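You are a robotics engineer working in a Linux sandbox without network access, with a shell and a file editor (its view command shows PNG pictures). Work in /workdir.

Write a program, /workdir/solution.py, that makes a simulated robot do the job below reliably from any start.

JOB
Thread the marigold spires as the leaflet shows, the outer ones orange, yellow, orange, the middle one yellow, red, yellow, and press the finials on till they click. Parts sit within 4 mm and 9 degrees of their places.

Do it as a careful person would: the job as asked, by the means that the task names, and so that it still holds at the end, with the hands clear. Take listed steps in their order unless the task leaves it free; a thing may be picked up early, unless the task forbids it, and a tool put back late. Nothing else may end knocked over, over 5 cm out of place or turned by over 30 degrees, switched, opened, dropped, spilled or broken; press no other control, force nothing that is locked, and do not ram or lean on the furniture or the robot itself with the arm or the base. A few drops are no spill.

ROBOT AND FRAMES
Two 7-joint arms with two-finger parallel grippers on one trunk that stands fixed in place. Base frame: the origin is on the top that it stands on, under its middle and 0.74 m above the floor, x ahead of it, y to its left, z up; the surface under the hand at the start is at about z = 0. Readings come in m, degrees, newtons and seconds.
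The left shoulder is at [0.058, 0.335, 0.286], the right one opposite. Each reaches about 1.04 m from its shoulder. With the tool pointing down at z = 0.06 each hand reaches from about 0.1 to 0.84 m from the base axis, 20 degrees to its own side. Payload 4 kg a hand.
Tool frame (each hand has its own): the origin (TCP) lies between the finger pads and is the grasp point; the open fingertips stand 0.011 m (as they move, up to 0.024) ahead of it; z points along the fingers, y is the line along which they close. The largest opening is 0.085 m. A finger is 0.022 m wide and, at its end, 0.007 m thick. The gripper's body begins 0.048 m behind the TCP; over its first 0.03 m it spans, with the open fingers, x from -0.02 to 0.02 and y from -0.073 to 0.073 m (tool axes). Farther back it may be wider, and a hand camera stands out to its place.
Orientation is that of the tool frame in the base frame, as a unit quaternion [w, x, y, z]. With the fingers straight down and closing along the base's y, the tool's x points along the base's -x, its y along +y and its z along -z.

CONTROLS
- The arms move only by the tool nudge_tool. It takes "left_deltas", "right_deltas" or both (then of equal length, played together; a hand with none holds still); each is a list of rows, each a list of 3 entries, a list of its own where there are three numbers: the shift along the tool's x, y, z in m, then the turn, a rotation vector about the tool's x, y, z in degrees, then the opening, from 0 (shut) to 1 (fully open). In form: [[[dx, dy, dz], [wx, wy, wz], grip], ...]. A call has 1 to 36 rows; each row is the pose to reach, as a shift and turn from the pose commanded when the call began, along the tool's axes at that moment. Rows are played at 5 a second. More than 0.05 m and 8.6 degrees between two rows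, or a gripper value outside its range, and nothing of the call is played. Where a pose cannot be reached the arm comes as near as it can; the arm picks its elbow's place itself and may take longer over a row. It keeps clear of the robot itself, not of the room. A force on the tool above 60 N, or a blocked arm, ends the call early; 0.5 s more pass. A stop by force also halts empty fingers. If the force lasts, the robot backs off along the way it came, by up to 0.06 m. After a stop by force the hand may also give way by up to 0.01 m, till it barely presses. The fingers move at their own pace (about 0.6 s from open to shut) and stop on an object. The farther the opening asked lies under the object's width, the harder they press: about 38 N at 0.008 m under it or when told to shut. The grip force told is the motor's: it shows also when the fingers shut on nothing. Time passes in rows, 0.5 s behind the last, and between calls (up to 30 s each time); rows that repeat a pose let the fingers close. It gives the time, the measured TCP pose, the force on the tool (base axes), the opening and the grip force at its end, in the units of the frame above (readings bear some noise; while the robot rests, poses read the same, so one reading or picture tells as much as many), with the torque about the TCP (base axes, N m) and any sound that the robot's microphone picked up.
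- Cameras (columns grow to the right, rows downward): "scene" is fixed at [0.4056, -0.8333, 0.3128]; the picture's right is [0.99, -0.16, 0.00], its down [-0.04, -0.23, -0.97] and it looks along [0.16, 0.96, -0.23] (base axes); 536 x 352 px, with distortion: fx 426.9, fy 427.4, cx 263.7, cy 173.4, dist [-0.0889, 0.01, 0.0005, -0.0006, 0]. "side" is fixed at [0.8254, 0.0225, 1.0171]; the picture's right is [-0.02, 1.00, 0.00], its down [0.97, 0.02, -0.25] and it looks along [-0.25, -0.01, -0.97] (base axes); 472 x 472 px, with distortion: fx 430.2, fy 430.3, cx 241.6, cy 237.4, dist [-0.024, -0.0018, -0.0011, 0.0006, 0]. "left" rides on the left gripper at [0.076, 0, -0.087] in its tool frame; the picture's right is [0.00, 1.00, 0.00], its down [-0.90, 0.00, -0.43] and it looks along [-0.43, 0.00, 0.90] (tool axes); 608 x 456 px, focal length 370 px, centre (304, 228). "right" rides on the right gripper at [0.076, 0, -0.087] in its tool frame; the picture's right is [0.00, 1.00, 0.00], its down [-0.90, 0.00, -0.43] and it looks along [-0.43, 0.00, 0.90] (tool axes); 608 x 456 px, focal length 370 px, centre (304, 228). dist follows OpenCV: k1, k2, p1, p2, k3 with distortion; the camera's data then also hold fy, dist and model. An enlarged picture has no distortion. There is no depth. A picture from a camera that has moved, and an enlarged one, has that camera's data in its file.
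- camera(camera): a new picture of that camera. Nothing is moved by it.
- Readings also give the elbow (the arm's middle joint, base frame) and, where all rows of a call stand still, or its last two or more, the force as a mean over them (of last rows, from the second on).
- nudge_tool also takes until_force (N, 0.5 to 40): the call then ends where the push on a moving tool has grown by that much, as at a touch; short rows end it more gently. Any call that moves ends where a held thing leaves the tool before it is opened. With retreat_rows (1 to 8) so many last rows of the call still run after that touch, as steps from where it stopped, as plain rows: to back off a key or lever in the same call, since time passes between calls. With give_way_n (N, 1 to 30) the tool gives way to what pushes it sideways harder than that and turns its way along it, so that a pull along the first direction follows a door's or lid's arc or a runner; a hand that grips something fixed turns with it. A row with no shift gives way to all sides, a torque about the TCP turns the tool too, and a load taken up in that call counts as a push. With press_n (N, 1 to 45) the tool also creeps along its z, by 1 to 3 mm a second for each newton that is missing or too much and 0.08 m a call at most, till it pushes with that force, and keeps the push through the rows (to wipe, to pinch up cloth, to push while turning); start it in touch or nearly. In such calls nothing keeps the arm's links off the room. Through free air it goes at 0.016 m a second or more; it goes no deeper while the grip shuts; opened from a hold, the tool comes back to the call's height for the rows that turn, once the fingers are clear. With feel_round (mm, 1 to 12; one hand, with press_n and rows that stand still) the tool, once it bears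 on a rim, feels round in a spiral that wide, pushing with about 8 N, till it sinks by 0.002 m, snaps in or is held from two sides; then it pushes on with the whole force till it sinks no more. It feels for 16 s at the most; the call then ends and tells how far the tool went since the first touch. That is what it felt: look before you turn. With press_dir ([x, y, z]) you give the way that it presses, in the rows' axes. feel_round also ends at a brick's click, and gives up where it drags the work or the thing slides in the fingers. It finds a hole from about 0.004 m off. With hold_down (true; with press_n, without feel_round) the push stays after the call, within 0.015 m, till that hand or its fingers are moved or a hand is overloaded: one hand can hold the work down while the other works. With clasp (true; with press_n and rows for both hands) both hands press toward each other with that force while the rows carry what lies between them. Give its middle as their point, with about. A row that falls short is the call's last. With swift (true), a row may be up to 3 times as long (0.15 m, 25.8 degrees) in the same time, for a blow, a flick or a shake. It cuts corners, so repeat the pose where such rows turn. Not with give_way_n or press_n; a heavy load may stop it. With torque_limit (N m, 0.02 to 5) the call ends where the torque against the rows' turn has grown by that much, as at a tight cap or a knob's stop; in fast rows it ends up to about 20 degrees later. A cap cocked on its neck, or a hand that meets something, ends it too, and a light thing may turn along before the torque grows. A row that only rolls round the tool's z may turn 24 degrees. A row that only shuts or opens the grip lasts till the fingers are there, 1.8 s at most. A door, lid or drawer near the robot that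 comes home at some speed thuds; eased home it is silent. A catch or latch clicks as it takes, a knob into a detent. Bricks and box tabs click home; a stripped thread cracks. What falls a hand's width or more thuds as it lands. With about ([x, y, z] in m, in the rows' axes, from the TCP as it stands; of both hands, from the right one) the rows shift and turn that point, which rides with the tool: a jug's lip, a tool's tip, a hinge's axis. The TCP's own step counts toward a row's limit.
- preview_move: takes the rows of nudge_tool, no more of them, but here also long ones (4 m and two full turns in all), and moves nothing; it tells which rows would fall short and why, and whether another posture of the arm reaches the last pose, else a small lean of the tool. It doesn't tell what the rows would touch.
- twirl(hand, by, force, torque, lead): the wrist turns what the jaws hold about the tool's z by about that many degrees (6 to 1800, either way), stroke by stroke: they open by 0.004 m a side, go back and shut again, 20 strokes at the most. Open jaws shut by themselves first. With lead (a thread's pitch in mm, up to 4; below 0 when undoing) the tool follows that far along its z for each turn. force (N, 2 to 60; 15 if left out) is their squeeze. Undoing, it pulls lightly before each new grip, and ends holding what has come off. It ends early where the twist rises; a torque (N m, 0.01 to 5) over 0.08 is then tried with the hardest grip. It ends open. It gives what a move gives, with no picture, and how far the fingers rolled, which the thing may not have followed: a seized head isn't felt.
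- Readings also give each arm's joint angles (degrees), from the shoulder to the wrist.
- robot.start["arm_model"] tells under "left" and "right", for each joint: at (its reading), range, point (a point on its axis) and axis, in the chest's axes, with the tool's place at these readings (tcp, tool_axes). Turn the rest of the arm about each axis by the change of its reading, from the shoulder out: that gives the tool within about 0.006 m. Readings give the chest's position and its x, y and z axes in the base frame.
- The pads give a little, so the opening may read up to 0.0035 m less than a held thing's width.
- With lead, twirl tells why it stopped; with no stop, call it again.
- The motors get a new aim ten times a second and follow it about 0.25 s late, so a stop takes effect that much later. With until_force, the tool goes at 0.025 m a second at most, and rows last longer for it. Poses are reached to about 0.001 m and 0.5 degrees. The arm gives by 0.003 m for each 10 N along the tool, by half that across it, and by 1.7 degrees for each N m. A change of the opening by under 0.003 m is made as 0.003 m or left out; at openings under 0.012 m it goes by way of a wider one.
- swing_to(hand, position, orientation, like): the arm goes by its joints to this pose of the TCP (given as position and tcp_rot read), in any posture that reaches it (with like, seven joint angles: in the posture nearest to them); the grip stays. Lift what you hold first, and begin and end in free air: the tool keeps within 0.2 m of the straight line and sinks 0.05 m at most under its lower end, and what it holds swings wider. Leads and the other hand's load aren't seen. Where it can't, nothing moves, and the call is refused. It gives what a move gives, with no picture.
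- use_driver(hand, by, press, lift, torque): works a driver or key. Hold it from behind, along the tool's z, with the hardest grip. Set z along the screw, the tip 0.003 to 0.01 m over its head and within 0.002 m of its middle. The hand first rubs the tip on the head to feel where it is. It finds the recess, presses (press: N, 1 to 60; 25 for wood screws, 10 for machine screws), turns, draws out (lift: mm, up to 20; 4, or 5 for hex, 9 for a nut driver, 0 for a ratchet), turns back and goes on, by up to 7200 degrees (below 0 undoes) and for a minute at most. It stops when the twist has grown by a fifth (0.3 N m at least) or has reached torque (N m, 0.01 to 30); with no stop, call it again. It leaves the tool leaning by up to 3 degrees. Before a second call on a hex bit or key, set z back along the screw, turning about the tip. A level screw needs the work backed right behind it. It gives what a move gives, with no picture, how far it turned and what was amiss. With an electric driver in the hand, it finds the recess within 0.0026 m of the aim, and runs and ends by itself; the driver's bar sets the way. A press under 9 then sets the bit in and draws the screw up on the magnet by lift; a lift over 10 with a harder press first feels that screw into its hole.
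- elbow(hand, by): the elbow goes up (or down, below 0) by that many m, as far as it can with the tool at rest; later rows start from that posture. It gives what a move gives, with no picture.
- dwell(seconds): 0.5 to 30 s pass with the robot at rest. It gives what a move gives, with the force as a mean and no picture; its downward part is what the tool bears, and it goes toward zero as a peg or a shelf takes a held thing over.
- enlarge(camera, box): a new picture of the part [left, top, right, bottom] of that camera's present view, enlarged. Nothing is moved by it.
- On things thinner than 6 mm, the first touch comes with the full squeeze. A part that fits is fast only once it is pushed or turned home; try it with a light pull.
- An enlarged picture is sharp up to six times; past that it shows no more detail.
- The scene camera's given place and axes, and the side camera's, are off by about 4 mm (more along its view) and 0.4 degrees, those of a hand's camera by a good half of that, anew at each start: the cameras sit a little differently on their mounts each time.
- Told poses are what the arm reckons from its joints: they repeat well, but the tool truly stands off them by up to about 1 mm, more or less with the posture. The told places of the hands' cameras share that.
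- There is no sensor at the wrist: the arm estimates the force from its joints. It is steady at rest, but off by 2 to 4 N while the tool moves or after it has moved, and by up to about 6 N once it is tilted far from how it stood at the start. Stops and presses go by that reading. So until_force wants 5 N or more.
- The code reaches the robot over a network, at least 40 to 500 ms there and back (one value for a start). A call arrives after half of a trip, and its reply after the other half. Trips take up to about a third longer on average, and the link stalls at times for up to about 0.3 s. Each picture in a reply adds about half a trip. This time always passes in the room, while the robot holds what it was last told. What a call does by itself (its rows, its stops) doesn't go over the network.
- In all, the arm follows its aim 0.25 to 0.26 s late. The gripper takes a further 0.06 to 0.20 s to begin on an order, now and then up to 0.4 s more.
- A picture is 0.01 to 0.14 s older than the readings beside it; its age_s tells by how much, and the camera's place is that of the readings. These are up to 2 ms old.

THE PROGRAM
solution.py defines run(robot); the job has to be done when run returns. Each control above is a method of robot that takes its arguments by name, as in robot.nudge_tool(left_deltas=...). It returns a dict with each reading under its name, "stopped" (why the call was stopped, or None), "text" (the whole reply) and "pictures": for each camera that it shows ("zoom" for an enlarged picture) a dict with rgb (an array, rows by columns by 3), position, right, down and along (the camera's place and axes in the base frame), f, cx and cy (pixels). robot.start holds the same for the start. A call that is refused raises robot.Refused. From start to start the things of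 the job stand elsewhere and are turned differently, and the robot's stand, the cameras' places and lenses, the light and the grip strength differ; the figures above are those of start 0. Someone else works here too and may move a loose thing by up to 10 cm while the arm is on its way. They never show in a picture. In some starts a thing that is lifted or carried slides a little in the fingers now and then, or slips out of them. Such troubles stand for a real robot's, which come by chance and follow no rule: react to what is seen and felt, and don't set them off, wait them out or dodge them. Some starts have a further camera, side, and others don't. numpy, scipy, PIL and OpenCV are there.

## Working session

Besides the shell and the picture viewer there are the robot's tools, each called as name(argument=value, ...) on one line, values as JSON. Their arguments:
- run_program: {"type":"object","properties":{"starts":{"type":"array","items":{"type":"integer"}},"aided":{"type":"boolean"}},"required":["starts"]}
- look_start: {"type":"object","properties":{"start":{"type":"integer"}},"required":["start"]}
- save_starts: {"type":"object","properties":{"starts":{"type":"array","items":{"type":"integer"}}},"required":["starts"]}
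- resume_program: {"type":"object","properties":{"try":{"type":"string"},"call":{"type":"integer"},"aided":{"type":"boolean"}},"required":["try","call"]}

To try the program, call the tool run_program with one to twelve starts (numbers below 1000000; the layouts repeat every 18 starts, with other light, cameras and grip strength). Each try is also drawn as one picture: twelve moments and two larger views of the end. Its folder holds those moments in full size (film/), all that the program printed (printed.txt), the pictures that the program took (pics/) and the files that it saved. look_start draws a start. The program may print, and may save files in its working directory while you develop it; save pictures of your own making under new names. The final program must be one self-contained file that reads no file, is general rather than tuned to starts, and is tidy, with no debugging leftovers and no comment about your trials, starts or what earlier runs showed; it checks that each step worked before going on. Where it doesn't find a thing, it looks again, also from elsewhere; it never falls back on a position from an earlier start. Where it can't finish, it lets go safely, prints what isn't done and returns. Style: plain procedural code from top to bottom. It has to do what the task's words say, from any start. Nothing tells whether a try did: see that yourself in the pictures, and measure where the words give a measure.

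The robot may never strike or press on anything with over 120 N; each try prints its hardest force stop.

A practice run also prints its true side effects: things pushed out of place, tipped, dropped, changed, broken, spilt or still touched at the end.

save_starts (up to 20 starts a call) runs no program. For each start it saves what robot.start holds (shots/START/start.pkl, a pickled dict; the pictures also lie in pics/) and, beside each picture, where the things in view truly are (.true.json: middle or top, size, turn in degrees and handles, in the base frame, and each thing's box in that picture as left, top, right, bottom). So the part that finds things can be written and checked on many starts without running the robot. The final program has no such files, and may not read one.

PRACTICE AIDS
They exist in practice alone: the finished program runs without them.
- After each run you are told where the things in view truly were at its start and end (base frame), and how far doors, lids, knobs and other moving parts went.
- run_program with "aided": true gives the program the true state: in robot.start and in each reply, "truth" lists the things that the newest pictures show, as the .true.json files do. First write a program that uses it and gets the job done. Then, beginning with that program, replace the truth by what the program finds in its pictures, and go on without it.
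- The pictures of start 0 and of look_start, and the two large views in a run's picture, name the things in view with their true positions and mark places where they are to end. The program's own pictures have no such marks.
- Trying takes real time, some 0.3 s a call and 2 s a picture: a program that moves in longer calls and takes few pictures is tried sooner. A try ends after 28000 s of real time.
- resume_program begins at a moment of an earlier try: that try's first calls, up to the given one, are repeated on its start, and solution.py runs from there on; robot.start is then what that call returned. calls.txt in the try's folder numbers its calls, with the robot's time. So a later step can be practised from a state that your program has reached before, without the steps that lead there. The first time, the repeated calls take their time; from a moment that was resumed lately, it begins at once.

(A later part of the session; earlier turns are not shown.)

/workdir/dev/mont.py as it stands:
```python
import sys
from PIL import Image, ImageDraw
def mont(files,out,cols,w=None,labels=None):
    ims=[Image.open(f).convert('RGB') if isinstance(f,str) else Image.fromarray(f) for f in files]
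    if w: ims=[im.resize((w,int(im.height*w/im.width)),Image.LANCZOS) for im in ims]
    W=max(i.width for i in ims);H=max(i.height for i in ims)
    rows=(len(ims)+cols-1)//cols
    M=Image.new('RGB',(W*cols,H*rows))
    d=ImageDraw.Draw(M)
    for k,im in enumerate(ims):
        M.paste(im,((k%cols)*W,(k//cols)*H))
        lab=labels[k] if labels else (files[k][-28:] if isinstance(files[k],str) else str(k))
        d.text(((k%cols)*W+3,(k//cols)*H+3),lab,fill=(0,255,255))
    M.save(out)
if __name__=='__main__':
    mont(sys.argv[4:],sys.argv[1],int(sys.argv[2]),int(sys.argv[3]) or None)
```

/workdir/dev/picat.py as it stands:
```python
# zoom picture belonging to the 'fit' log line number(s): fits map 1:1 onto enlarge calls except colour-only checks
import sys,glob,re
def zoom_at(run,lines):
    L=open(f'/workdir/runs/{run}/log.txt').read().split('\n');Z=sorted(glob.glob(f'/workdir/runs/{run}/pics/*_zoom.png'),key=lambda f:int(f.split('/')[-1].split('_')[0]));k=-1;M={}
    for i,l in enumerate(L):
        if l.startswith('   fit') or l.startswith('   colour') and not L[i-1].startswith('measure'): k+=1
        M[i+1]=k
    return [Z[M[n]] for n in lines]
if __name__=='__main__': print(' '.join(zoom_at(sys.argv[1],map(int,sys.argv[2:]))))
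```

View /tmp/m.png

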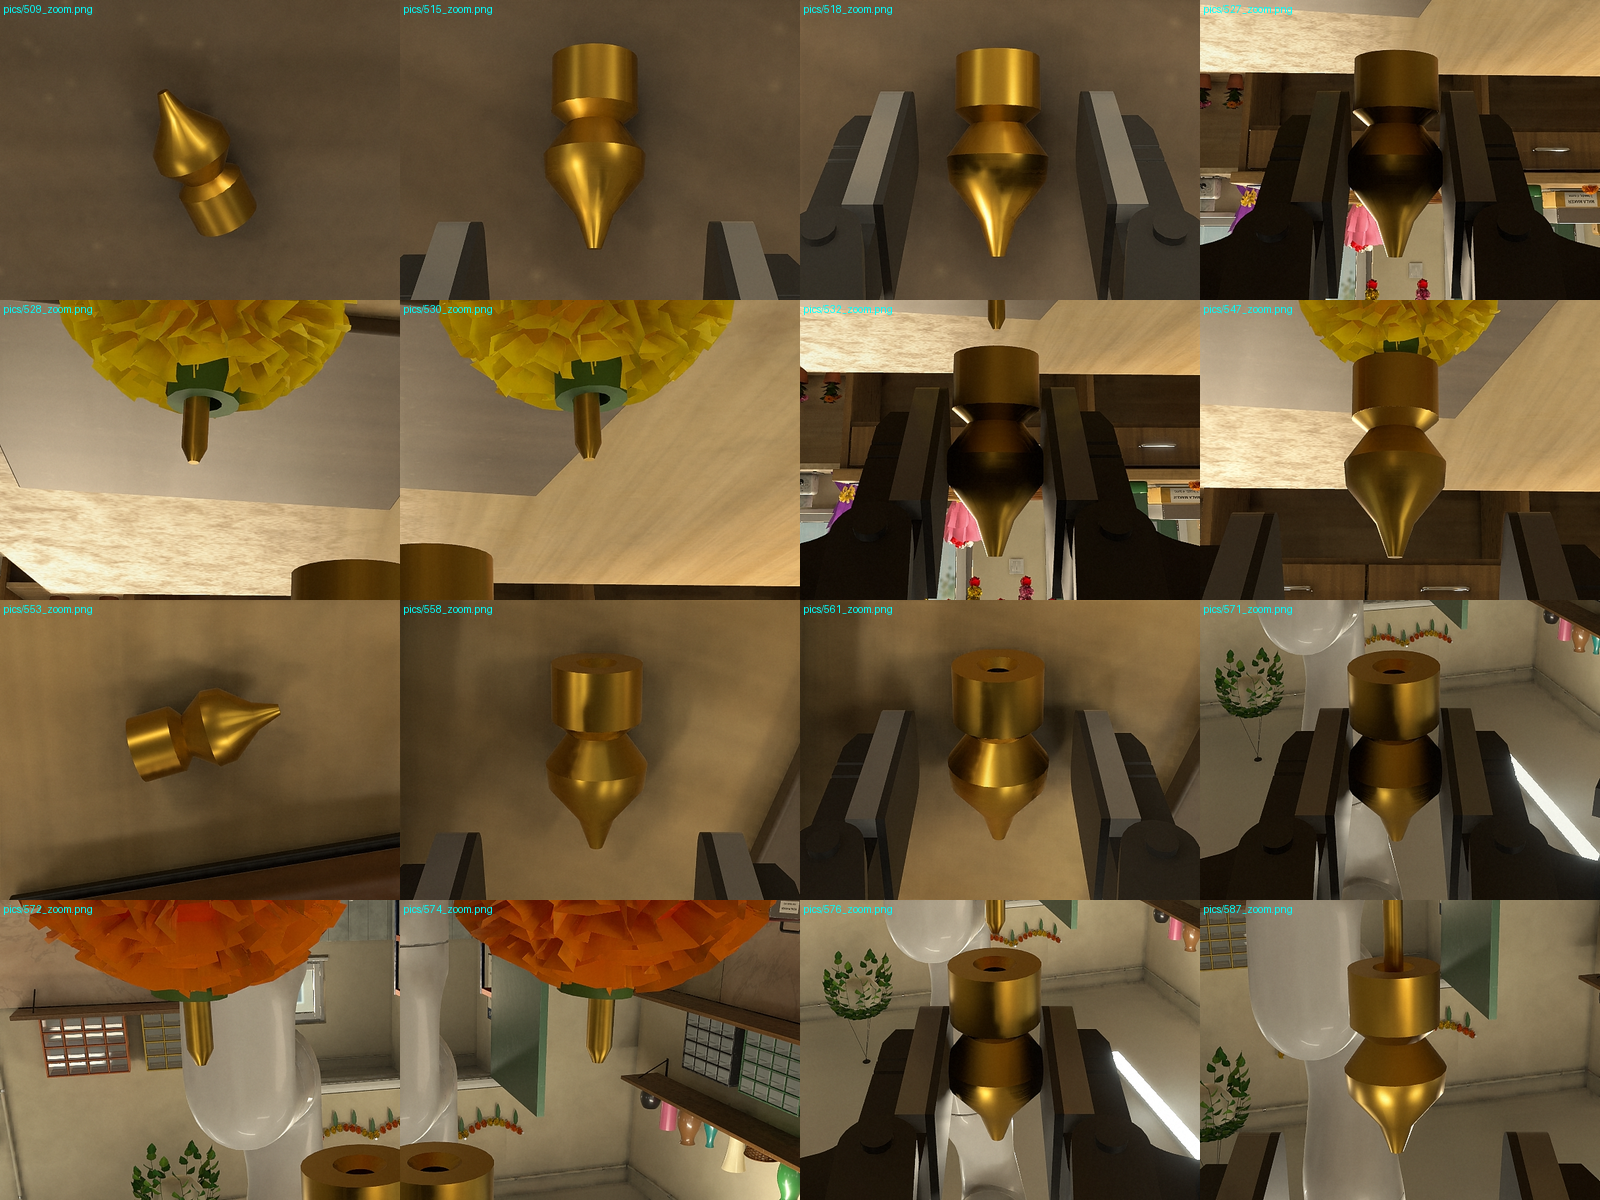

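View /tmp/n.png

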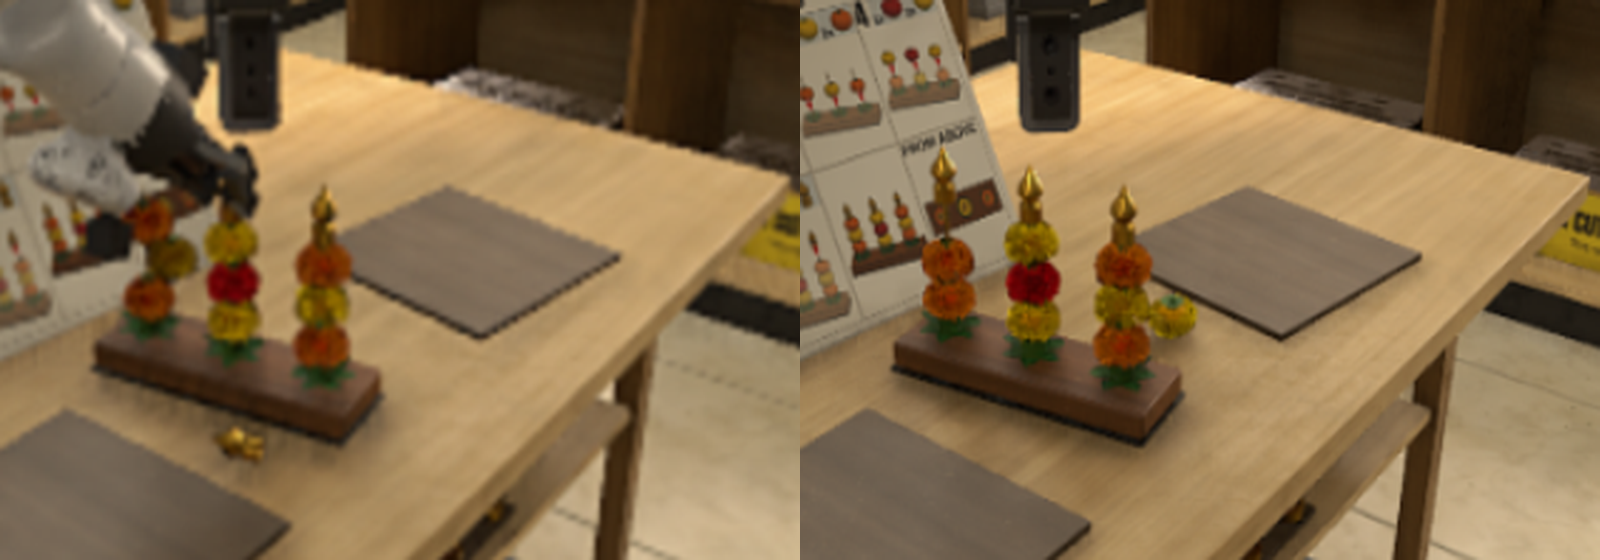

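```bash
cd /workdir; sed -n '556,608p' runs/024_start38/log.txt | cut -c1-230; cd runs/024_start38;  python3 -c "
from PIL import Image
a=Image.open('film/10_759s.png');b=Image.open('film/09_547s.png');print(a.size)
w,h=a.size
box=(190,110,330,250)
m=Image.new('RGB',(1600,800))
m.paste(a.crop(box).resize((800,800),Image.LANCZOS),(800,0));m.paste(b.crop(box).resize((800,800),Image.LANCZOS),(0,0));m.save('/tmp/n.png')"; ls pics | grep png | tail -32 | head -12
```

```text
move left 10 [0.3565, 0.0539, 0.1362] err [0.0, 0.1, 0.2] 0.5 F [1.3, -0.9, 0.3] 0.0445 34.8 [43, 26, 0, 108, -1, 47, 42] eo=0.00  t=626
move left 4 [0.3565, 0.054, 0.1364] err [0.0, 0.0, 0.0] 0.0 F [0.6, -1.0, 0.3] 0.064 0.1 [43, 26, 1, 108, -1, 47, 42] eo=0.00  t=628
move left 4 [0.3565, 0.054, 0.2] err [-0.4, -0.1, 0.1] 0.0 F [0.5, -0.8, 0.5] 0.064 0.0 [43, 20, 0, 102, 0, 58, 41] eo=0.00  t=630
   colour 0.94
===  finial rod [0.4962, -0.0426, 0.15] from [0.2725, -0.235, 0.008]
move left 1 [0.3561, 0.0539, 0.22] err [-0.1, 0.0, 0.0] 0.0 F [0.2, -2.4, -1.5] 0.0359 0.1 [43, 19, 0, 100, 0, 62, 41] eo=0.00  t=631
swing left [0.2725, -0.235, 0.149] err [-0.2, -0.2, 0.3] dq [27, 29, 0, -38, 0, 8, -21] off [-1, -1, -2, 1, 2, -1, -1] dt=2.5  t=634
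move left 2 [0.2725, -0.235, 0.149] err [0.2, 0.1, -0.1] 0.4 F [0.9, 0.0, 0.8] 0.0359 0.1 [68, 48, -2, 63, 1, 69, 20] eo=0.01  t=635
   fit [0.3252, -0.2277, 0.0174] [0.3389, 0.9367, 0.0884] petals 0.00 agree 0.93 painted 0.95
measure finial [0.3324, -0.208, 0.0193] tilt 84.9 az 70 truth 
   fit [0.2549, -0.228, 0.0175] [0.8351, -0.5466, 0.0622] petals 0.00 agree 0.91 painted 0.88
measure finial [0.2725, -0.2394, 0.0188] tilt 86.4 az -33 truth 
swing left [0.2766, -0.2421, 0.13] err [0.2, 0.3, 0.1] dq [1, 4, 2, -5, -3, 3, 125] off [-1, -1, -1, 2, 1, -1, 0] dt=11.1  t=646
move left 3 [0.2766, -0.2421, 0.0836] err [-0.8, -0.2, 0.2] 0.3 F [-0.4, -1.7, -1.4] 0.0359 0.0 [68, 54, -1, 62, 0, 65, 145] eo=0.01  t=648
   fit [0.2542, -0.2276, 0.018] [0.8349, -0.5476, 0.0558] petals 0.00 agree 0.95 painted 0.89
measure finial [0.2718, -0.2391, 0.0191] tilt 86.8 az -33 truth 
grasp left slant 84 then rod cost 6.4741 z [-0.0356, 0.0233, -0.9991] x [-0.836, 0.5471, 0.0425]
move left 2 [0.2755, -0.2416, 0.0689] err [0.2, 0.2, -0.1] 0.2 F [0.6, -0.9, 1.7] 0.0359 0.1 [68, 56, -2, 62, 0, 65, 145] eo=0.01  t=649
move left 7 [0.2741, -0.2406, 0.0339] err [0.4, -0.7, -0.0] 0.4 F [1.5, -2.2, 0.4] 0.0359 0.0 [68, 58, 0, 64, -2, 61, 146] eo=0.01  t=651
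   fit [0.2546, -0.2277, 0.0176] [0.835, -0.5475, 0.0547] petals 0.00 agree 0.92 painted 0.94
measure finial [0.2722, -0.2392, 0.0188] tilt 86.9 az -33 truth 
move left 4 [0.2745, -0.2413, 0.0339] err [-0.2, 0.5, 0.1] 0.6 F [0.7, -0.8, 0.9] 0.0213 36.5 [69, 58, 0, 64, -1, 60, 145] eo=0.01  t=654
move left 3 [0.2743, -0.2408, 0.074] err [0.4, 0.0, 0.1] 0.3 F [-0.1, -2.5, -1.5] 0.0213 36.1 [68, 55, -1, 63, -1, 65, 145] eo=0.01  t=655
move left 2 [0.2747, -0.2408, 0.13] err [0.4, 0.2, 0.4] 0.1 F [0.7, -0.3, -2.3] 0.0213 36.1 [68, 51, -2, 59, 0, 72, 145] eo=0.01  t=656
swing left [0.3419, -0.1409, 0.1863] err [-0.6, -0.4, -0.1] dq [-30, -2, 1, 10, -40, 11, -99] off [-1, 0, -2, 1, 1, -1, 0] dt=6.1  t=662
swing left [0.5246, -0.0364, 0.35] err [-0.1, 0.7, -0.2] dq [-29, -1, 2, 9, -41, 12, -99] off [-1, 0, -1, 0, 1, 0, 0] dt=6.0  t=668
move left 2 [0.5245, -0.0361, 0.2708] err [0.4, 0.1, 0.2] 0.1 F [1.7, -1.5, 0.9] 0.0213 36.2 [7, 55, -1, 81, -78, 93, -44] eo=0.01  t=670
move left 3 [0.5246, -0.0364, 0.1919] err [0.3, 0.3, -0.2] 0.1 F [1.5, -0.7, 0.1] 0.0213 35.8 [7, 63, -1, 80, -77, 91, -36] eo=0.01  t=674
   fit [0.5199, -0.0512, 0.1682] [0.0038, -0.0012, 1.0] petals 0.00 agree 0.82 painted 0.96
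measure finial [0.52, -0.0512, 0.1892] tilt 0.2 az -17 truth 
held [21.7587, -0.1046, 18.2504] [-0.9947, 0.0049, -0.1023]
   fit [0.4967, -0.0429, 0.1511] rod agree 2.02 steep 0.1
move left 3 [0.4774, -0.0198, 0.1904] err [-0.3, -0.7, 0.3] 0.3 F [2.2, -1.9, -0.5] 0.0213 36.2 [5, 60, -2, 91, -76, 89, -28] eo=0.01  t=677
   fit [0.4964, -0.0427, 0.1508] rod agree 2.04 steep 0.1
rod [0.4964, -0.0434, 0.1511] moved [0.1208, -0.7666, 1.1126] miss [0.0015, 0.0492, 0.0005, 0.0494]
move left 3 [0.5013, -0.0283, 0.1805] err [-0.3, 0.3, 0.3] 0.2 F [2.0, -1.3, 0.6] 0.0213 36.3 [6, 63, -2, 85, -76, 90, -31] eo=0.01  t=679
   fit [0.4961, -0.0431, 0.1572] [-0.0096, -0.0018, 1.0] petals 0.00 agree 0.86 painted 0.94
measure finial [0.4959, -0.0432, 0.1782] tilt 0.6 az -169 truth 
held [21.8358, -0.1714, 18.2802] [-0.9951, 0.0003, -0.0988]
move left 1 [0.5015, -0.0282, 0.1805] err [0.4, -0.1, -0.1] 0.3 F [2.2, -0.7, -0.2] 0.0213 35.8 [6, 63, -2, 85, -76, 90, -32] eo=0.01  t=680
move left 3 [0.5015, -0.0282, 0.1655] err [-0.7, 0.3, 0.4] 0.5 F [1.9, -0.5, 1.2] 0.0213 36.1 [6, 64, -1, 85, -77, 90, -30] eo=0.01  t=682
move left 2 [0.5008, -0.0279, 0.1639] err [0.2, -0.1, 2.0] 0.3 F [1.7, -0.2, 4.4] 0.0213 36.3 [6, 65, -1, 85, -77, 90, -30] eo=0.01  t=683
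move left 2 [0.5008, -0.0279, 0.1639] err [0.5, -0.4, 1.9] 0.3 F [1.4, 0.5, 7.7] 0.0213 35.5 [6, 65, -1, 85, -77, 90, -29] eo=0.01  t=684
move left 2 [0.5008, -0.0279, 0.1638] err [0.3, -0.4, 1.9] 0.4 F [2.1, 0.9, 10.9] 0.0213 36.2 [6, 65, -1, 85, -77, 90, -29] eo=0.01  t=685
move left 2 [0.5008, -0.0279, 0.1637] err [0.3, -0.2, 1.8] 0.3 F [2.3, 0.0, 13.3] 0.0213 35.5 [6, 65, -2, 85, -77, 90, -29] eo=0.01  t=686
move left 2 [0.5008, -0.0279, 0.1635] err [0.2, -0.2, 1.9] 0.2 F [2.0, 0.3, 16.2] 0.0213 35.8 [6, 65, -2, 85, -77, 90, -29] eo=0.01  t=687
move left 2 [0.5008, -0.0279, 0.1634] err [0.2, -0.3, 1.0] 0.2 F [3.5, -0.2, 17.6] 0.0213 35.9 [6, 65, -2, 85, -77, 90, -29] eo=0.01 ['heard: snap'] t=688
move left 1 [0.5027, -0.0298, 0.1749] err [-1.6, 1.5, -10.3] 0.8 F [1.4, -1.1, 3.7] 0.0213 35.8 [6, 65, -2, 85, -77, 90, -29] eo=0.01  t=689
move left 4 [0.5011, -0.0283, 0.1646] err [0.2, -0.5, -0.3] 0.5 F [1.2, -1.6, 0.0] 0.0355 0.1 [6, 65, -1, 85, -77, 90, -30] eo=0.01  t=691
move left 3 [0.5163, 0.0187, 0.1692] err [0.3, 0.1, -0.6] 0.2 F [1.6, -1.3, -0.4] 0.0355 0.0 [2, 65, 0, 83, -74, 94, -31] eo=0.00  t=692
   fit [0.4962, -0.0446, 0.1421] [0.0017, 0.0129, 0.9999] petals 0.00 agree 0.84 painted 0.97
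measure finial [0.4962, -0.0443, 0.163] tilt 0.7 az 83 truth 
===  finial rod [0.4263, 0.0058, 0.15] from [0.3252, -0.2277, 0.0174]
(640, 400)
441_zoom.png
450_zoom.png
451_zoom.png
453_zoom.png
455_zoom.png
457_zoom.png
462_zoom.png
467_zoom.png
468_zoom.png
473_zoom.png
476_zoom.png
485_zoom.png
```

View /tmp/n.png

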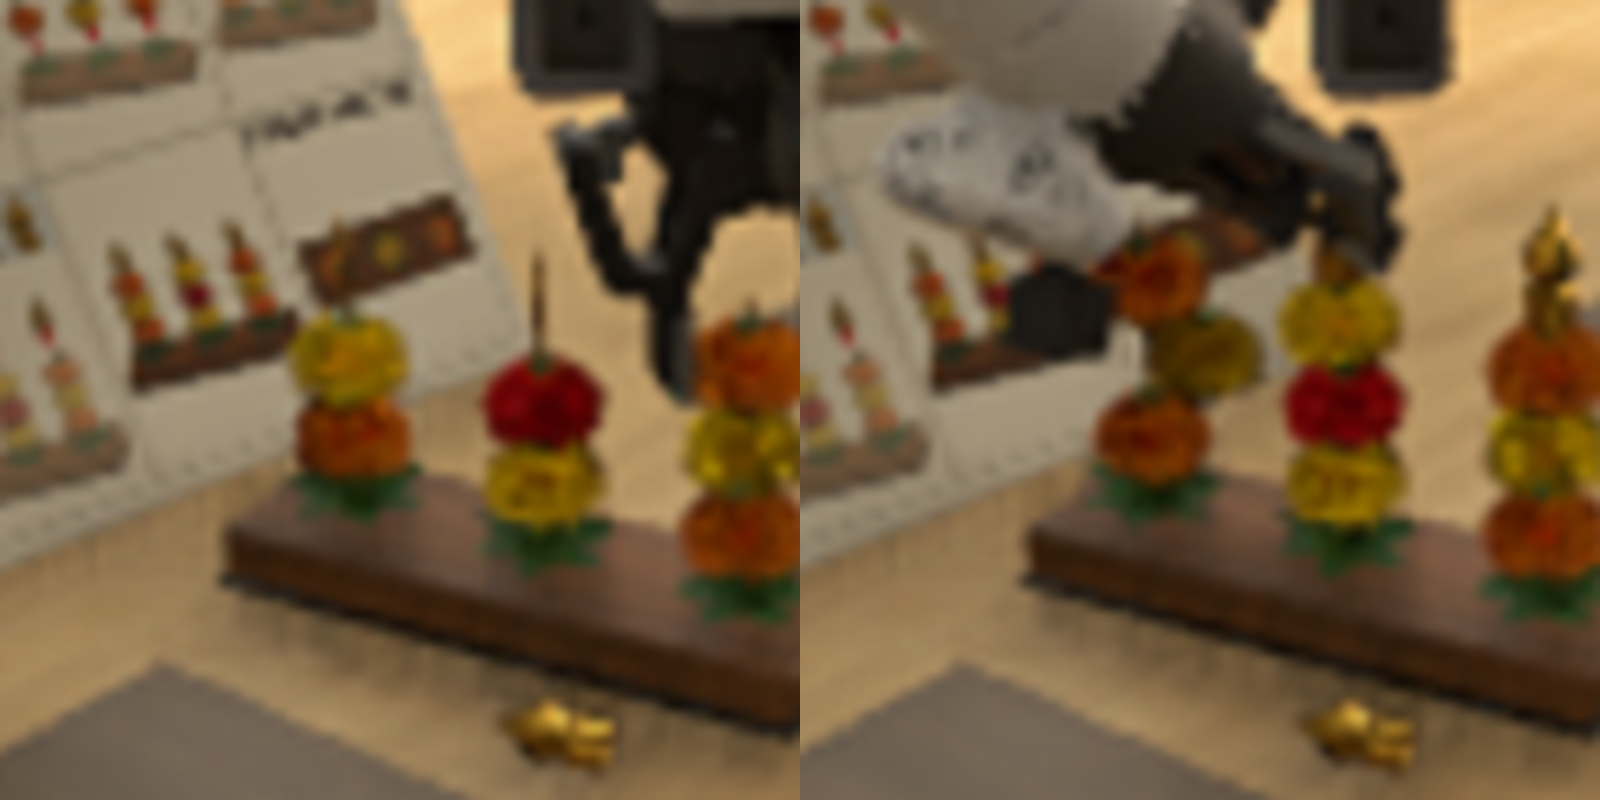

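```bash
cd /workdir; awk '$2>622 && $2<765' runs/024_start38/calls.txt | paste - - - - | cut -c1-160; cp solution.py /tmp/sol_dev.py; cat > solution.py <<'EOF'
import numpy as np
def run(robot):
    for k in range(3):
        r = robot.camera(camera="scene")
        print(r.get("time"), [(t["name"][:6], np.round(t["centre"], 4).tolist(), t.get("tilt")) for t in r["truth"] if "marigold" in t["name"] and abs(t["centre"][0]-0.36)<0.05])
        robot.dwell(seconds=20)
EOF
python3 - <<'EOF'
import json,glob
f=glob.glob('/workdir/shots/*/pics/*scene*.true.json')[0]
print(open(f).read()[:600])
EOF
```

```text
411 622.2 s nudge_tool	412 622.4 s enlarge	413 623.5 s nudge_tool	414 626.2 s nudge_tool
415 628.1 s nudge_tool	416 629.6 s nudge_tool	417 629.8 s enlarge	418 631.4 s nudge_tool
419 633.9 s swing_to	420 634.1 s preview_move	421 635.2 s nudge_tool	422 635.4 s enlarge
423 637.2 s enlarge	424 646.3 s swing_to	425 646.5 s preview_move	426 647.8 s nudge_tool
427 648.0 s enlarge	428 649.3 s nudge_tool	429 651.4 s nudge_tool	430 651.6 s enlarge
431 653.6 s nudge_tool	432 654.9 s nudge_tool	433 656.2 s nudge_tool	434 662.3 s swing_to
435 668.3 s swing_to	436 668.5 s preview_move	437 669.6 s nudge_tool	438 673.6 s nudge_tool
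439 673.9 s enlarge	440 674.2 s enlarge	441 677.3 s nudge_tool	442 677.5 s enlarge
443 679.0 s nudge_tool	444 679.2 s enlarge	445 680.2 s nudge_tool	446 681.5 s nudge_tool
447 682.6 s nudge_tool	448 683.7 s nudge_tool	449 684.8 s nudge_tool	450 685.9 s nudge_tool
451 687.0 s nudge_tool	452 688.1 s nudge_tool	453 689.0 s nudge_tool	454 690.9 s nudge_tool
455 692.2 s nudge_tool	456 692.4 s enlarge	457 694.0 s nudge_tool	458 696.8 s swing_to
459 699.6 s swing_to	460 699.8 s preview_move	461 701.5 s nudge_tool	462 701.7 s enlarge
463 714.0 s swing_to	464 714.2 s preview_move	465 715.1 s nudge_tool	466 720.3 s nudge_tool
467 720.5 s enlarge	468 721.8 s nudge_tool	469 723.9 s nudge_tool	470 724.1 s enlarge
471 726.1 s nudge_tool	472 727.4 s nudge_tool	473 729.5 s nudge_tool	474 732.5 s swing_to
475 735.5 s swing_to	476 735.7 s preview_move	477 737.0 s nudge_tool	478 739.4 s nudge_tool
479 739.6 s enlarge	480 739.9 s enlarge	481 743.0 s nudge_tool	482 743.2 s enlarge
483 744.7 s nudge_tool	484 744.9 s enlarge	485 746.0 s nudge_tool	486 747.3 s nudge_tool
487 748.4 s nudge_tool	488 749.5 s nudge_tool	489 750.6 s nudge_tool	490 751.7 s nudge_tool
491 752.8 s nudge_tool	492 753.9 s nudge_tool	493 755.0 s nudge_tool	494 756.0 s nudge_tool
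495 757.0 s nudge_tool	496 758.9 s nudge_tool	497 760.2 s nudge_tool	498 760.4 s enlarge
499 761.6 s nudge_tool	500 762.9 s nudge_tool		
{"time_s": 0.0, "things": [{"name": "teak plinth", "centre": [0.547, 0.11, 0.075], "size": [0.25, 0.085, 0.15], "yaw": 163.0, "tilt": 0, "foot_top_z": [0.0, 0.15], "box": [209, 162, 271, 236]}, {"name": "leaf ring", "centre": [0.209, -0.092, 0.016], "size": [0.055, 0.055, 0.016], "yaw": 50.0, "tilt": 0, "foot_top_z": [0.008, 0.024], "box": [189, 179, 205, 185]}, {"name": "leaf ring", "centre": [0.389, -0.243, 0.016], "size": [0.055, 0.055, 0.016], "yaw": 124.0, "tilt": 0, "foot_top_z": [0.008, 0.024], "box": [133, 191, 148, 199]}, {"name": "leaf ring", "centre": [0.319, 0.028, 0.014], "size": 
```

resume_program(try="024_start38", call=459, aided=true)

```text
start 38: the program ran to its end; ended at 765 s after 6 calls; force stops 0; side effects: none; picture: runs/025_start38/film.png
truly, at the start (base frame, m): teak plinth middle [0.426, 0.006, 0.075], turned 145.0 degrees; leaf ring middle [0.313, -0.132, 0.016], turned 83.0 degrees; leaf ring middle [0.201, -0.115, 0.016], turned -44.0 degrees; leaf ring middle [0.309, -0.349, 0.013], turned 165.0 degrees; orange silk marigold middle [0.667, 0.104, 0.024], turned 127.0 degrees; yellow silk marigold middle [0.795, 0.2, 0.024], turned 167.0 degrees; orange silk marigold middle [0.731, 0.152, 0.024], turned -153.0 degrees; yellow silk marigold middle [0.748, 0.264, 0.024], turned -113.0 degrees; red silk marigold middle [0.704, 0.347, 0.024], turned -12.0 degrees; yellow silk marigold middle [0.572, 0.232, 0.024], turned -33.0 degrees; orange silk marigold middle [0.619, 0.168, 0.024], turned 7.0 degrees; yellow silk marigold middle [0.636, 0.28, 0.024], turned 47.0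 degrees; orange silk marigold middle [0.683, 0.216, 0.024], turned 87.0 degrees; brass finial middle [0.272, -0.239, 0.018], turned -135.0 degrees; brass finial middle [0.332, -0.208, 0.019], turned 172.0 degrees; brass finial middle [0.42, -0.096, 0.01], turned -118.0 degrees
truly, at the end (base frame, m): teak plinth middle [0.426, 0.006, 0.075], turned 145.0 degrees; leaf ring middle [0.425, 0.006, 0.036], turned 73.0 degrees; leaf ring middle [0.357, 0.055, 0.036], turned -26.0 degrees; leaf ring middle [0.496, -0.042, 0.036], turned 167.0 degrees; orange silk marigold middle [0.356, 0.054, 0.124], turned 133.0 degrees; yellow silk marigold middle [0.496, -0.041, 0.092], turned -131.0 degrees; orange silk marigold middle [0.356, 0.054, 0.06], turned -150.0 degrees; yellow silk marigold middle [0.427, 0.007, 0.124], turned -107.0 degrees; red silk marigold middle [0.427, 0.006, 0.092], turned 16.0 degrees; yellow silk marigold middle [0.426, 0.007, 0.06], turned -34.0 degrees; orange silk marigold middle [0.497, -0.042, 0.124], turned 13.0 degrees; yellow silk marigold middle [0.357, 0.054, 0.092], turned 57.0 degrees; orange silk marigold middle [0.495, -0.042, 0.06], turned 82.0 degrees; brass finial middle [0.496, -0.043, 0.162], turned 87.0 degrees; brass finial middle [0.332, -0.208, 0.019], turned 172.0 degrees; brass finial middle [0.42, -0.096, 0.01], turned -118.0 degrees
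None [('orange', [0.356, 0.054, 0.124], 0), ('orange', [0.356, 0.054, 0.06], 0), ('yellow', [0.357, 0.054, 0.092], 0)]
None [('orange', [0.356, 0.054, 0.124], 0), ('orange', [0.356, 0.054, 0.06], 0), ('yellow', [0.357, 0.054, 0.092], 0)]
None [('orange', [0.356, 0.054, 0.124], 0), ('orange', [0.356, 0.054, 0.06], 0), ('yellow', [0.357, 0.054, 0.092], 0)]
```

resume_program(try="024_start38", call=485, aided=true)

```text
start 38: the program ran to its end; ended at 811 s after 6 calls; force stops 0; side effects: spire finial2 is still touched; picture: runs/026_start38/film.png
truly, at the start (base frame, m): teak plinth middle [0.426, 0.006, 0.075], turned 145.0 degrees; leaf ring middle [0.313, -0.132, 0.016], turned 83.0 degrees; leaf ring middle [0.201, -0.115, 0.016], turned -44.0 degrees; leaf ring middle [0.309, -0.349, 0.013], turned 165.0 degrees; orange silk marigold middle [0.667, 0.104, 0.024], turned 127.0 degrees; yellow silk marigold middle [0.795, 0.2, 0.024], turned 167.0 degrees; orange silk marigold middle [0.731, 0.152, 0.024], turned -153.0 degrees; yellow silk marigold middle [0.748, 0.264, 0.024], turned -113.0 degrees; red silk marigold middle [0.704, 0.347, 0.024], turned -12.0 degrees; yellow silk marigold middle [0.572, 0.232, 0.024], turned -33.0 degrees; orange silk marigold middle [0.619, 0.168, 0.024], turned 7.0 degrees; yellow silk marigold middle [0.636, 0.28, 0.024], turned 47.0 degrees; orange silk marigold middle [0.683, 0.216, 0.024], turned 87.0 degrees; brass finial middle [0.272, -0.239, 0.018], turned -135.0 degrees; brass finial middle [0.332, -0.208, 0.019], turned 172.0 degrees; brass finial middle [0.42, -0.096, 0.01], turned -118.0 degrees
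truly, at the end (base frame, m): teak plinth middle [0.426, 0.006, 0.075], turned 145.0 degrees; leaf ring middle [0.425, 0.006, 0.036], turned 73.0 degrees; leaf ring middle [0.357, 0.055, 0.036], turned -26.0 degrees; leaf ring middle [0.496, -0.042, 0.036], turned 167.0 degrees; orange silk marigold middle [0.356, 0.054, 0.124], turned 133.0 degrees; yellow silk marigold middle [0.496, -0.041, 0.092], turned -131.0 degrees; orange silk marigold middle [0.356, 0.054, 0.06], turned -150.0 degrees; yellow silk marigold middle [0.427, 0.007, 0.124], turned -107.0 degrees; red silk marigold middle [0.427, 0.006, 0.092], turned 16.0 degrees; yellow silk marigold middle [0.426, 0.007, 0.06], turned -34.0 degrees; orange silk marigold middle [0.497, -0.042, 0.124], turned 13.0 degrees; yellow silk marigold middle [0.357, 0.054, 0.092], turned 57.0 degrees; orange silk marigold middle [0.495, -0.042, 0.06], turned 82.0 degrees; brass finial middle [0.496, -0.043, 0.162], turned 87.0 degrees; brass finial middle [0.426, 0.005, 0.178], turned -150.0 degrees; brass finial middle [0.42, -0.096, 0.01], turned -118.0 degrees
None [('orange', [0.356, 0.054, 0.124], 0), ('orange', [0.356, 0.054, 0.06], 0), ('yellow', [0.357, 0.054, 0.092], 0)]
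None [('orange', [0.356, 0.054, 0.124], 0), ('orange', [0.356, 0.054, 0.06], 0), ('yellow', [0.357, 0.054, 0.092], 0)]
None [('orange', [0.356, 0.054, 0.124], 0), ('orange', [0.356, 0.054, 0.06], 0), ('yellow', [0.357, 0.054, 0.092], 0)]
```

resume_program(try="024_start38", call=494, aided=true)

```text
start 38: the program ran to its end; ended at 821 s after 6 calls; force stops 0; side effects: spire finial2 is still touched; picture: runs/027_start38/film.png
truly, at the start (base frame, m): teak plinth middle [0.426, 0.006, 0.075], turned 145.0 degrees; leaf ring middle [0.313, -0.132, 0.016], turned 83.0 degrees; leaf ring middle [0.201, -0.115, 0.016], turned -44.0 degrees; leaf ring middle [0.309, -0.349, 0.013], turned 165.0 degrees; orange silk marigold middle [0.667, 0.104, 0.024], turned 127.0 degrees; yellow silk marigold middle [0.795, 0.2, 0.024], turned 167.0 degrees; orange silk marigold middle [0.731, 0.152, 0.024], turned -153.0 degrees; yellow silk marigold middle [0.748, 0.264, 0.024], turned -113.0 degrees; red silk marigold middle [0.704, 0.347, 0.024], turned -12.0 degrees; yellow silk marigold middle [0.572, 0.232, 0.024], turned -33.0 degrees; orange silk marigold middle [0.619, 0.168, 0.024], turned 7.0 degrees; yellow silk marigold middle [0.636, 0.28, 0.024], turned 47.0 degrees; orange silk marigold middle [0.683, 0.216, 0.024], turned 87.0 degrees; brass finial middle [0.272, -0.239, 0.018], turned -135.0 degrees; brass finial middle [0.332, -0.208, 0.019], turned 172.0 degrees; brass finial middle [0.42, -0.096, 0.01], turned -118.0 degrees
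truly, at the end (base frame, m): teak plinth middle [0.426, 0.006, 0.075], turned 145.0 degrees; leaf ring middle [0.425, 0.006, 0.036], turned 73.0 degrees; leaf ring middle [0.357, 0.055, 0.036], turned -26.0 degrees; leaf ring middle [0.496, -0.042, 0.036], turned 167.0 degrees; orange silk marigold middle [0.356, 0.054, 0.124], turned 133.0 degrees; yellow silk marigold middle [0.496, -0.042, 0.092], turned -131.0 degrees; orange silk marigold middle [0.356, 0.054, 0.06], turned -150.0 degrees; yellow silk marigold middle [0.427, 0.007, 0.124], turned -107.0 degrees; red silk marigold middle [0.427, 0.006, 0.092], turned 16.0 degrees; yellow silk marigold middle [0.426, 0.007, 0.06], turned -34.0 degrees; orange silk marigold middle [0.497, -0.042, 0.124], turned 13.0 degrees; yellow silk marigold middle [0.357, 0.054, 0.092], turned 57.0 degrees; orange silk marigold middle [0.495, -0.042, 0.06], turned 82.0 degrees; brass finial middle [0.496, -0.043, 0.162], turned 87.0 degrees; brass finial middle [0.427, 0.005, 0.162], turned -149.0 degrees; brass finial middle [0.42, -0.096, 0.01], turned -118.0 degrees
None [('orange', [0.356, 0.054, 0.124], 0), ('orange', [0.356, 0.054, 0.06], 0), ('yellow', [0.357, 0.054, 0.092], 0)]
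None [('orange', [0.356, 0.054, 0.124], 0), ('orange', [0.356, 0.054, 0.06], 0), ('yellow', [0.357, 0.054, 0.092], 0)]
None [('orange', [0.356, 0.054, 0.124], 0), ('orange', [0.356, 0.054, 0.06], 0), ('yellow', [0.357, 0.054, 0.092], 0)]
```

resume_program(try="024_start38", call=497, aided=true)

```text
start 38: the program ran to its end; ended at 826 s after 6 calls; force stops 0; side effects: none; picture: runs/028_start38/film.png
truly, at the start (base frame, m): teak plinth middle [0.426, 0.006, 0.075], turned 145.0 degrees; leaf ring middle [0.313, -0.132, 0.016], turned 83.0 degrees; leaf ring middle [0.201, -0.115, 0.016], turned -44.0 degrees; leaf ring middle [0.309, -0.349, 0.013], turned 165.0 degrees; orange silk marigold middle [0.667, 0.104, 0.024], turned 127.0 degrees; yellow silk marigold middle [0.795, 0.2, 0.024], turned 167.0 degrees; orange silk marigold middle [0.731, 0.152, 0.024], turned -153.0 degrees; yellow silk marigold middle [0.748, 0.264, 0.024], turned -113.0 degrees; red silk marigold middle [0.704, 0.347, 0.024], turned -12.0 degrees; yellow silk marigold middle [0.572, 0.232, 0.024], turned -33.0 degrees; orange silk marigold middle [0.619, 0.168, 0.024], turned 7.0 degrees; yellow silk marigold middle [0.636, 0.28, 0.024], turned 47.0 degrees; orange silk marigold middle [0.683, 0.216, 0.024], turned 87.0 degrees; brass finial middle [0.272, -0.239, 0.018], turned -135.0 degrees; brass finial middle [0.332, -0.208, 0.019], turned 172.0 degrees; brass finial middle [0.42, -0.096, 0.01], turned -118.0 degrees
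truly, at the end (base frame, m): teak plinth middle [0.426, 0.006, 0.075], turned 145.0 degrees; leaf ring middle [0.425, 0.006, 0.036], turned 73.0 degrees; leaf ring middle [0.357, 0.055, 0.036], turned -26.0 degrees; leaf ring middle [0.496, -0.042, 0.036], turned 167.0 degrees; orange silk marigold middle [0.356, 0.054, 0.124], turned 133.0 degrees; yellow silk marigold middle [0.496, -0.041, 0.092], turned -131.0 degrees; orange silk marigold middle [0.356, 0.054, 0.06], turned -150.0 degrees; yellow silk marigold middle [0.427, 0.007, 0.124], turned -107.0 degrees; red silk marigold middle [0.427, 0.006, 0.092], turned 16.0 degrees; yellow silk marigold middle [0.426, 0.007, 0.06], turned -34.0 degrees; orange silk marigold middle [0.497, -0.042, 0.124], turned 13.0 degrees; yellow silk marigold middle [0.357, 0.054, 0.092], turned 57.0 degrees; orange silk marigold middle [0.495, -0.042, 0.06], turned 82.0 degrees; brass finial middle [0.496, -0.043, 0.162], turned 87.0 degrees; brass finial middle [0.426, 0.006, 0.162], turned -150.0 degrees; brass finial middle [0.42, -0.096, 0.01], turned -118.0 degrees
None [('orange', [0.356, 0.054, 0.124], 0), ('orange', [0.356, 0.054, 0.06], 0), ('yellow', [0.357, 0.054, 0.092], 0)]
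None [('orange', [0.356, 0.054, 0.124], 0), ('orange', [0.356, 0.054, 0.06], 0), ('yellow', [0.357, 0.054, 0.092], 0)]
None [('orange', [0.356, 0.054, 0.124], 0), ('orange', [0.356, 0.054, 0.06], 0), ('yellow', [0.357, 0.054, 0.092], 0)]
```

```bash
cd /workdir/runs; ls 028_start38/film; python3 ../dev/mont.py /tmp/m.png 3 530 024_start38/film/{00_0s,01_30s,02_76s,10_759s,11_831s}.png 028_start38/film/$(ls 028_start38/film | head -1); head -3 024_start38/calls.txt; sed -n 1,6p 028_start38/calls.txt; sed -n '493,505p' 028_start38/calls.txt
```

```text
00_757s.png
01_757s.png
02_763s.png
03_763s.png
04_763s.png
05_784s.png
06_784s.png
07_805s.png
08_805s.png
09_805s.png
10_826s.png
11_826s.png
1 1.4 s nudge_tool
2 8.9 s swing_to
3 10.4 s nudge_tool
1 1.4 s nudge_tool
2 8.9 s swing_to
3 10.4 s nudge_tool
4 17.6 s swing_to
5 19.7 s nudge_tool
6 19.9 s camera
493 755.0 s nudge_tool
494 758.2 s nudge_tool
495 759.2 s nudge_tool
496 761.7 s nudge_tool
497 763.0 s nudge_tool
498 763.2 s camera
499 784.0 s dwell
500 784.2 s camera
501 805.0 s dwell
502 805.2 s camera
503 826.0 s dwell
```

View /tmp/m.png

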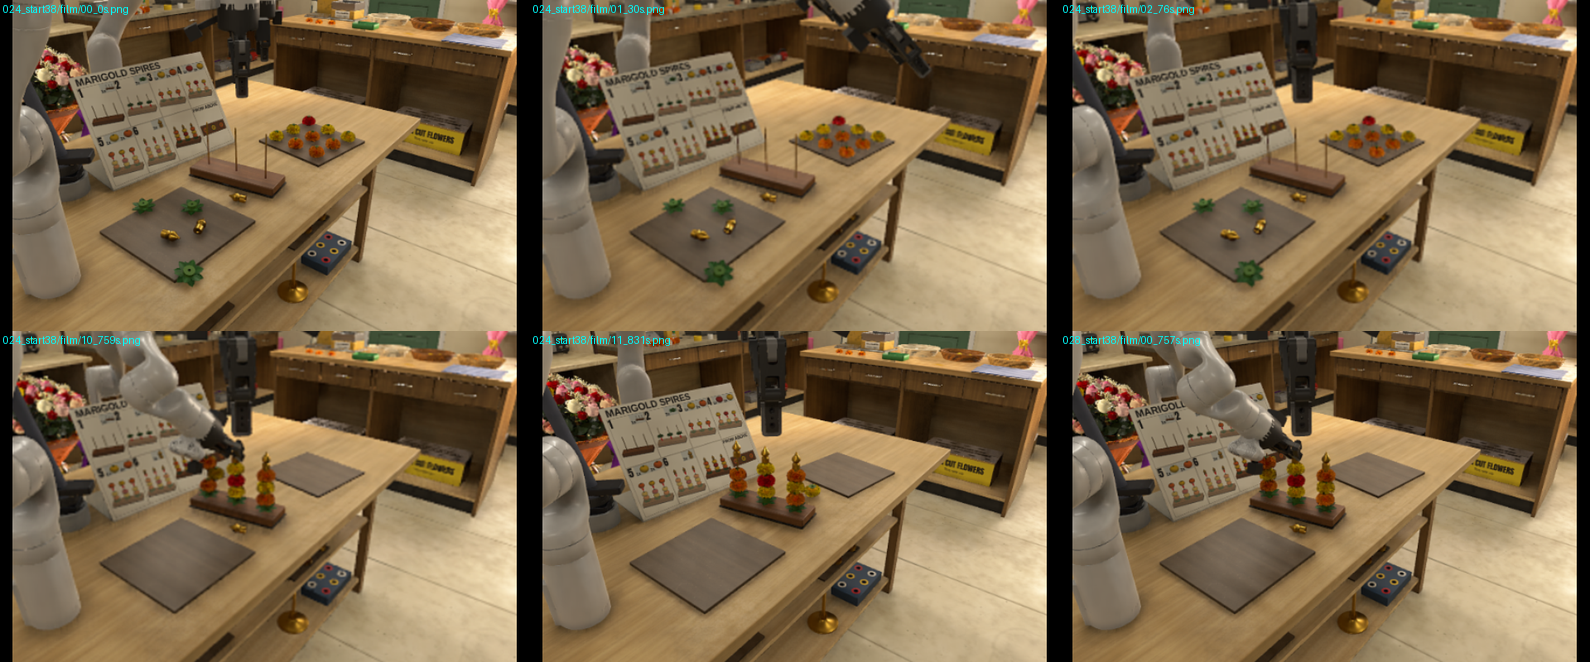

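```bash
cd /workdir/runs; python3 -c "
from PIL import Image
fs=['024_start38/film/10_759s.png','028_start38/film/00_757s.png','028_start38/film/02_763s.png']
box=(200,110,320,230)
m=Image.new('RGB',(1590,530))
for i,f in enumerate(fs): m.paste(Image.open(f).crop(box).resize((530,530),Image.LANCZOS),(530*i,0))
m.save('/tmp/n.png')"; sed -n '480,496p' 027_start38/calls.txt | paste -s;  sed -n '478,488p' 026_start38/calls.txt | paste -s; sed -n '450,461p' 025_start38/calls.txt | paste -s
```

```text
480 739.9 s enlarge	481 743.0 s nudge_tool	482 743.2 s enlarge	483 744.7 s nudge_tool	484 744.9 s enlarge	485 748.2 s nudge_tool	486 749.5 s nudge_tool	487 750.6 s nudge_tool	488 751.7 s nudge_tool	489 752.8 s nudge_tool	490 753.9 s nudge_tool	491 755.0 s nudge_tool	492 756.1 s nudge_tool	493 757.1 s nudge_tool	494 758.2 s nudge_tool	495 758.5 s camera	496 779.2 s dwell
478 741.6 s nudge_tool	479 741.8 s enlarge	480 742.1 s enlarge	481 745.2 s nudge_tool	482 745.4 s enlarge	483 746.9 s nudge_tool	484 747.1 s enlarge	485 748.2 s nudge_tool	486 748.4 s camera	487 769.2 s dwell	488 769.4 s camera
450 686.8 s nudge_tool	451 687.9 s nudge_tool	452 689.0 s nudge_tool	453 689.9 s nudge_tool	454 692.7 s nudge_tool	455 694.0 s nudge_tool	456 694.1 s enlarge	457 695.9 s nudge_tool	458 698.9 s swing_to	459 701.6 s swing_to	460 701.8 s camera	461 722.6 s dwell
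```

View /tmp/n.png

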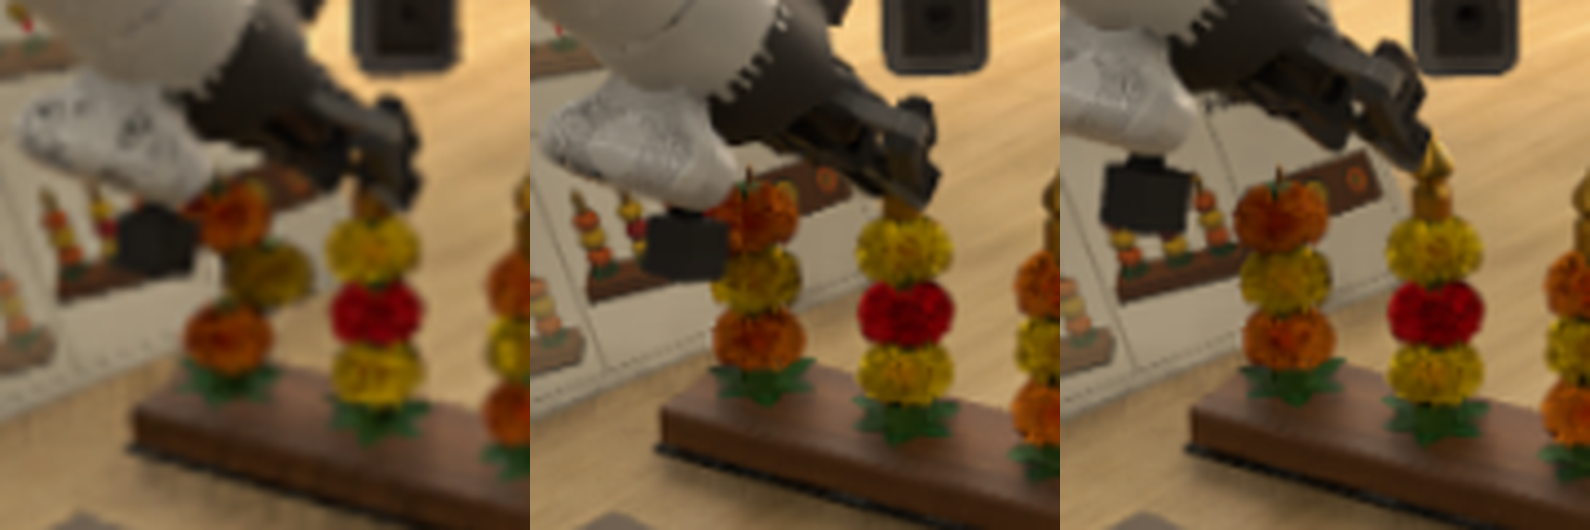

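```bash
cd /workdir/runs/024_start38; python3 ../../dev/mont.py /tmp/m.png 3 530 pics/{370,451,453,457,462}_zoom.png $(python3 ../../dev/picat.py 024_start38 472); ls ../025_start38/pics | head -20
```

```text
507_scene.json
507_scene.png
509_scene.json
509_scene.png
511_scene.json
511_scene.png
```

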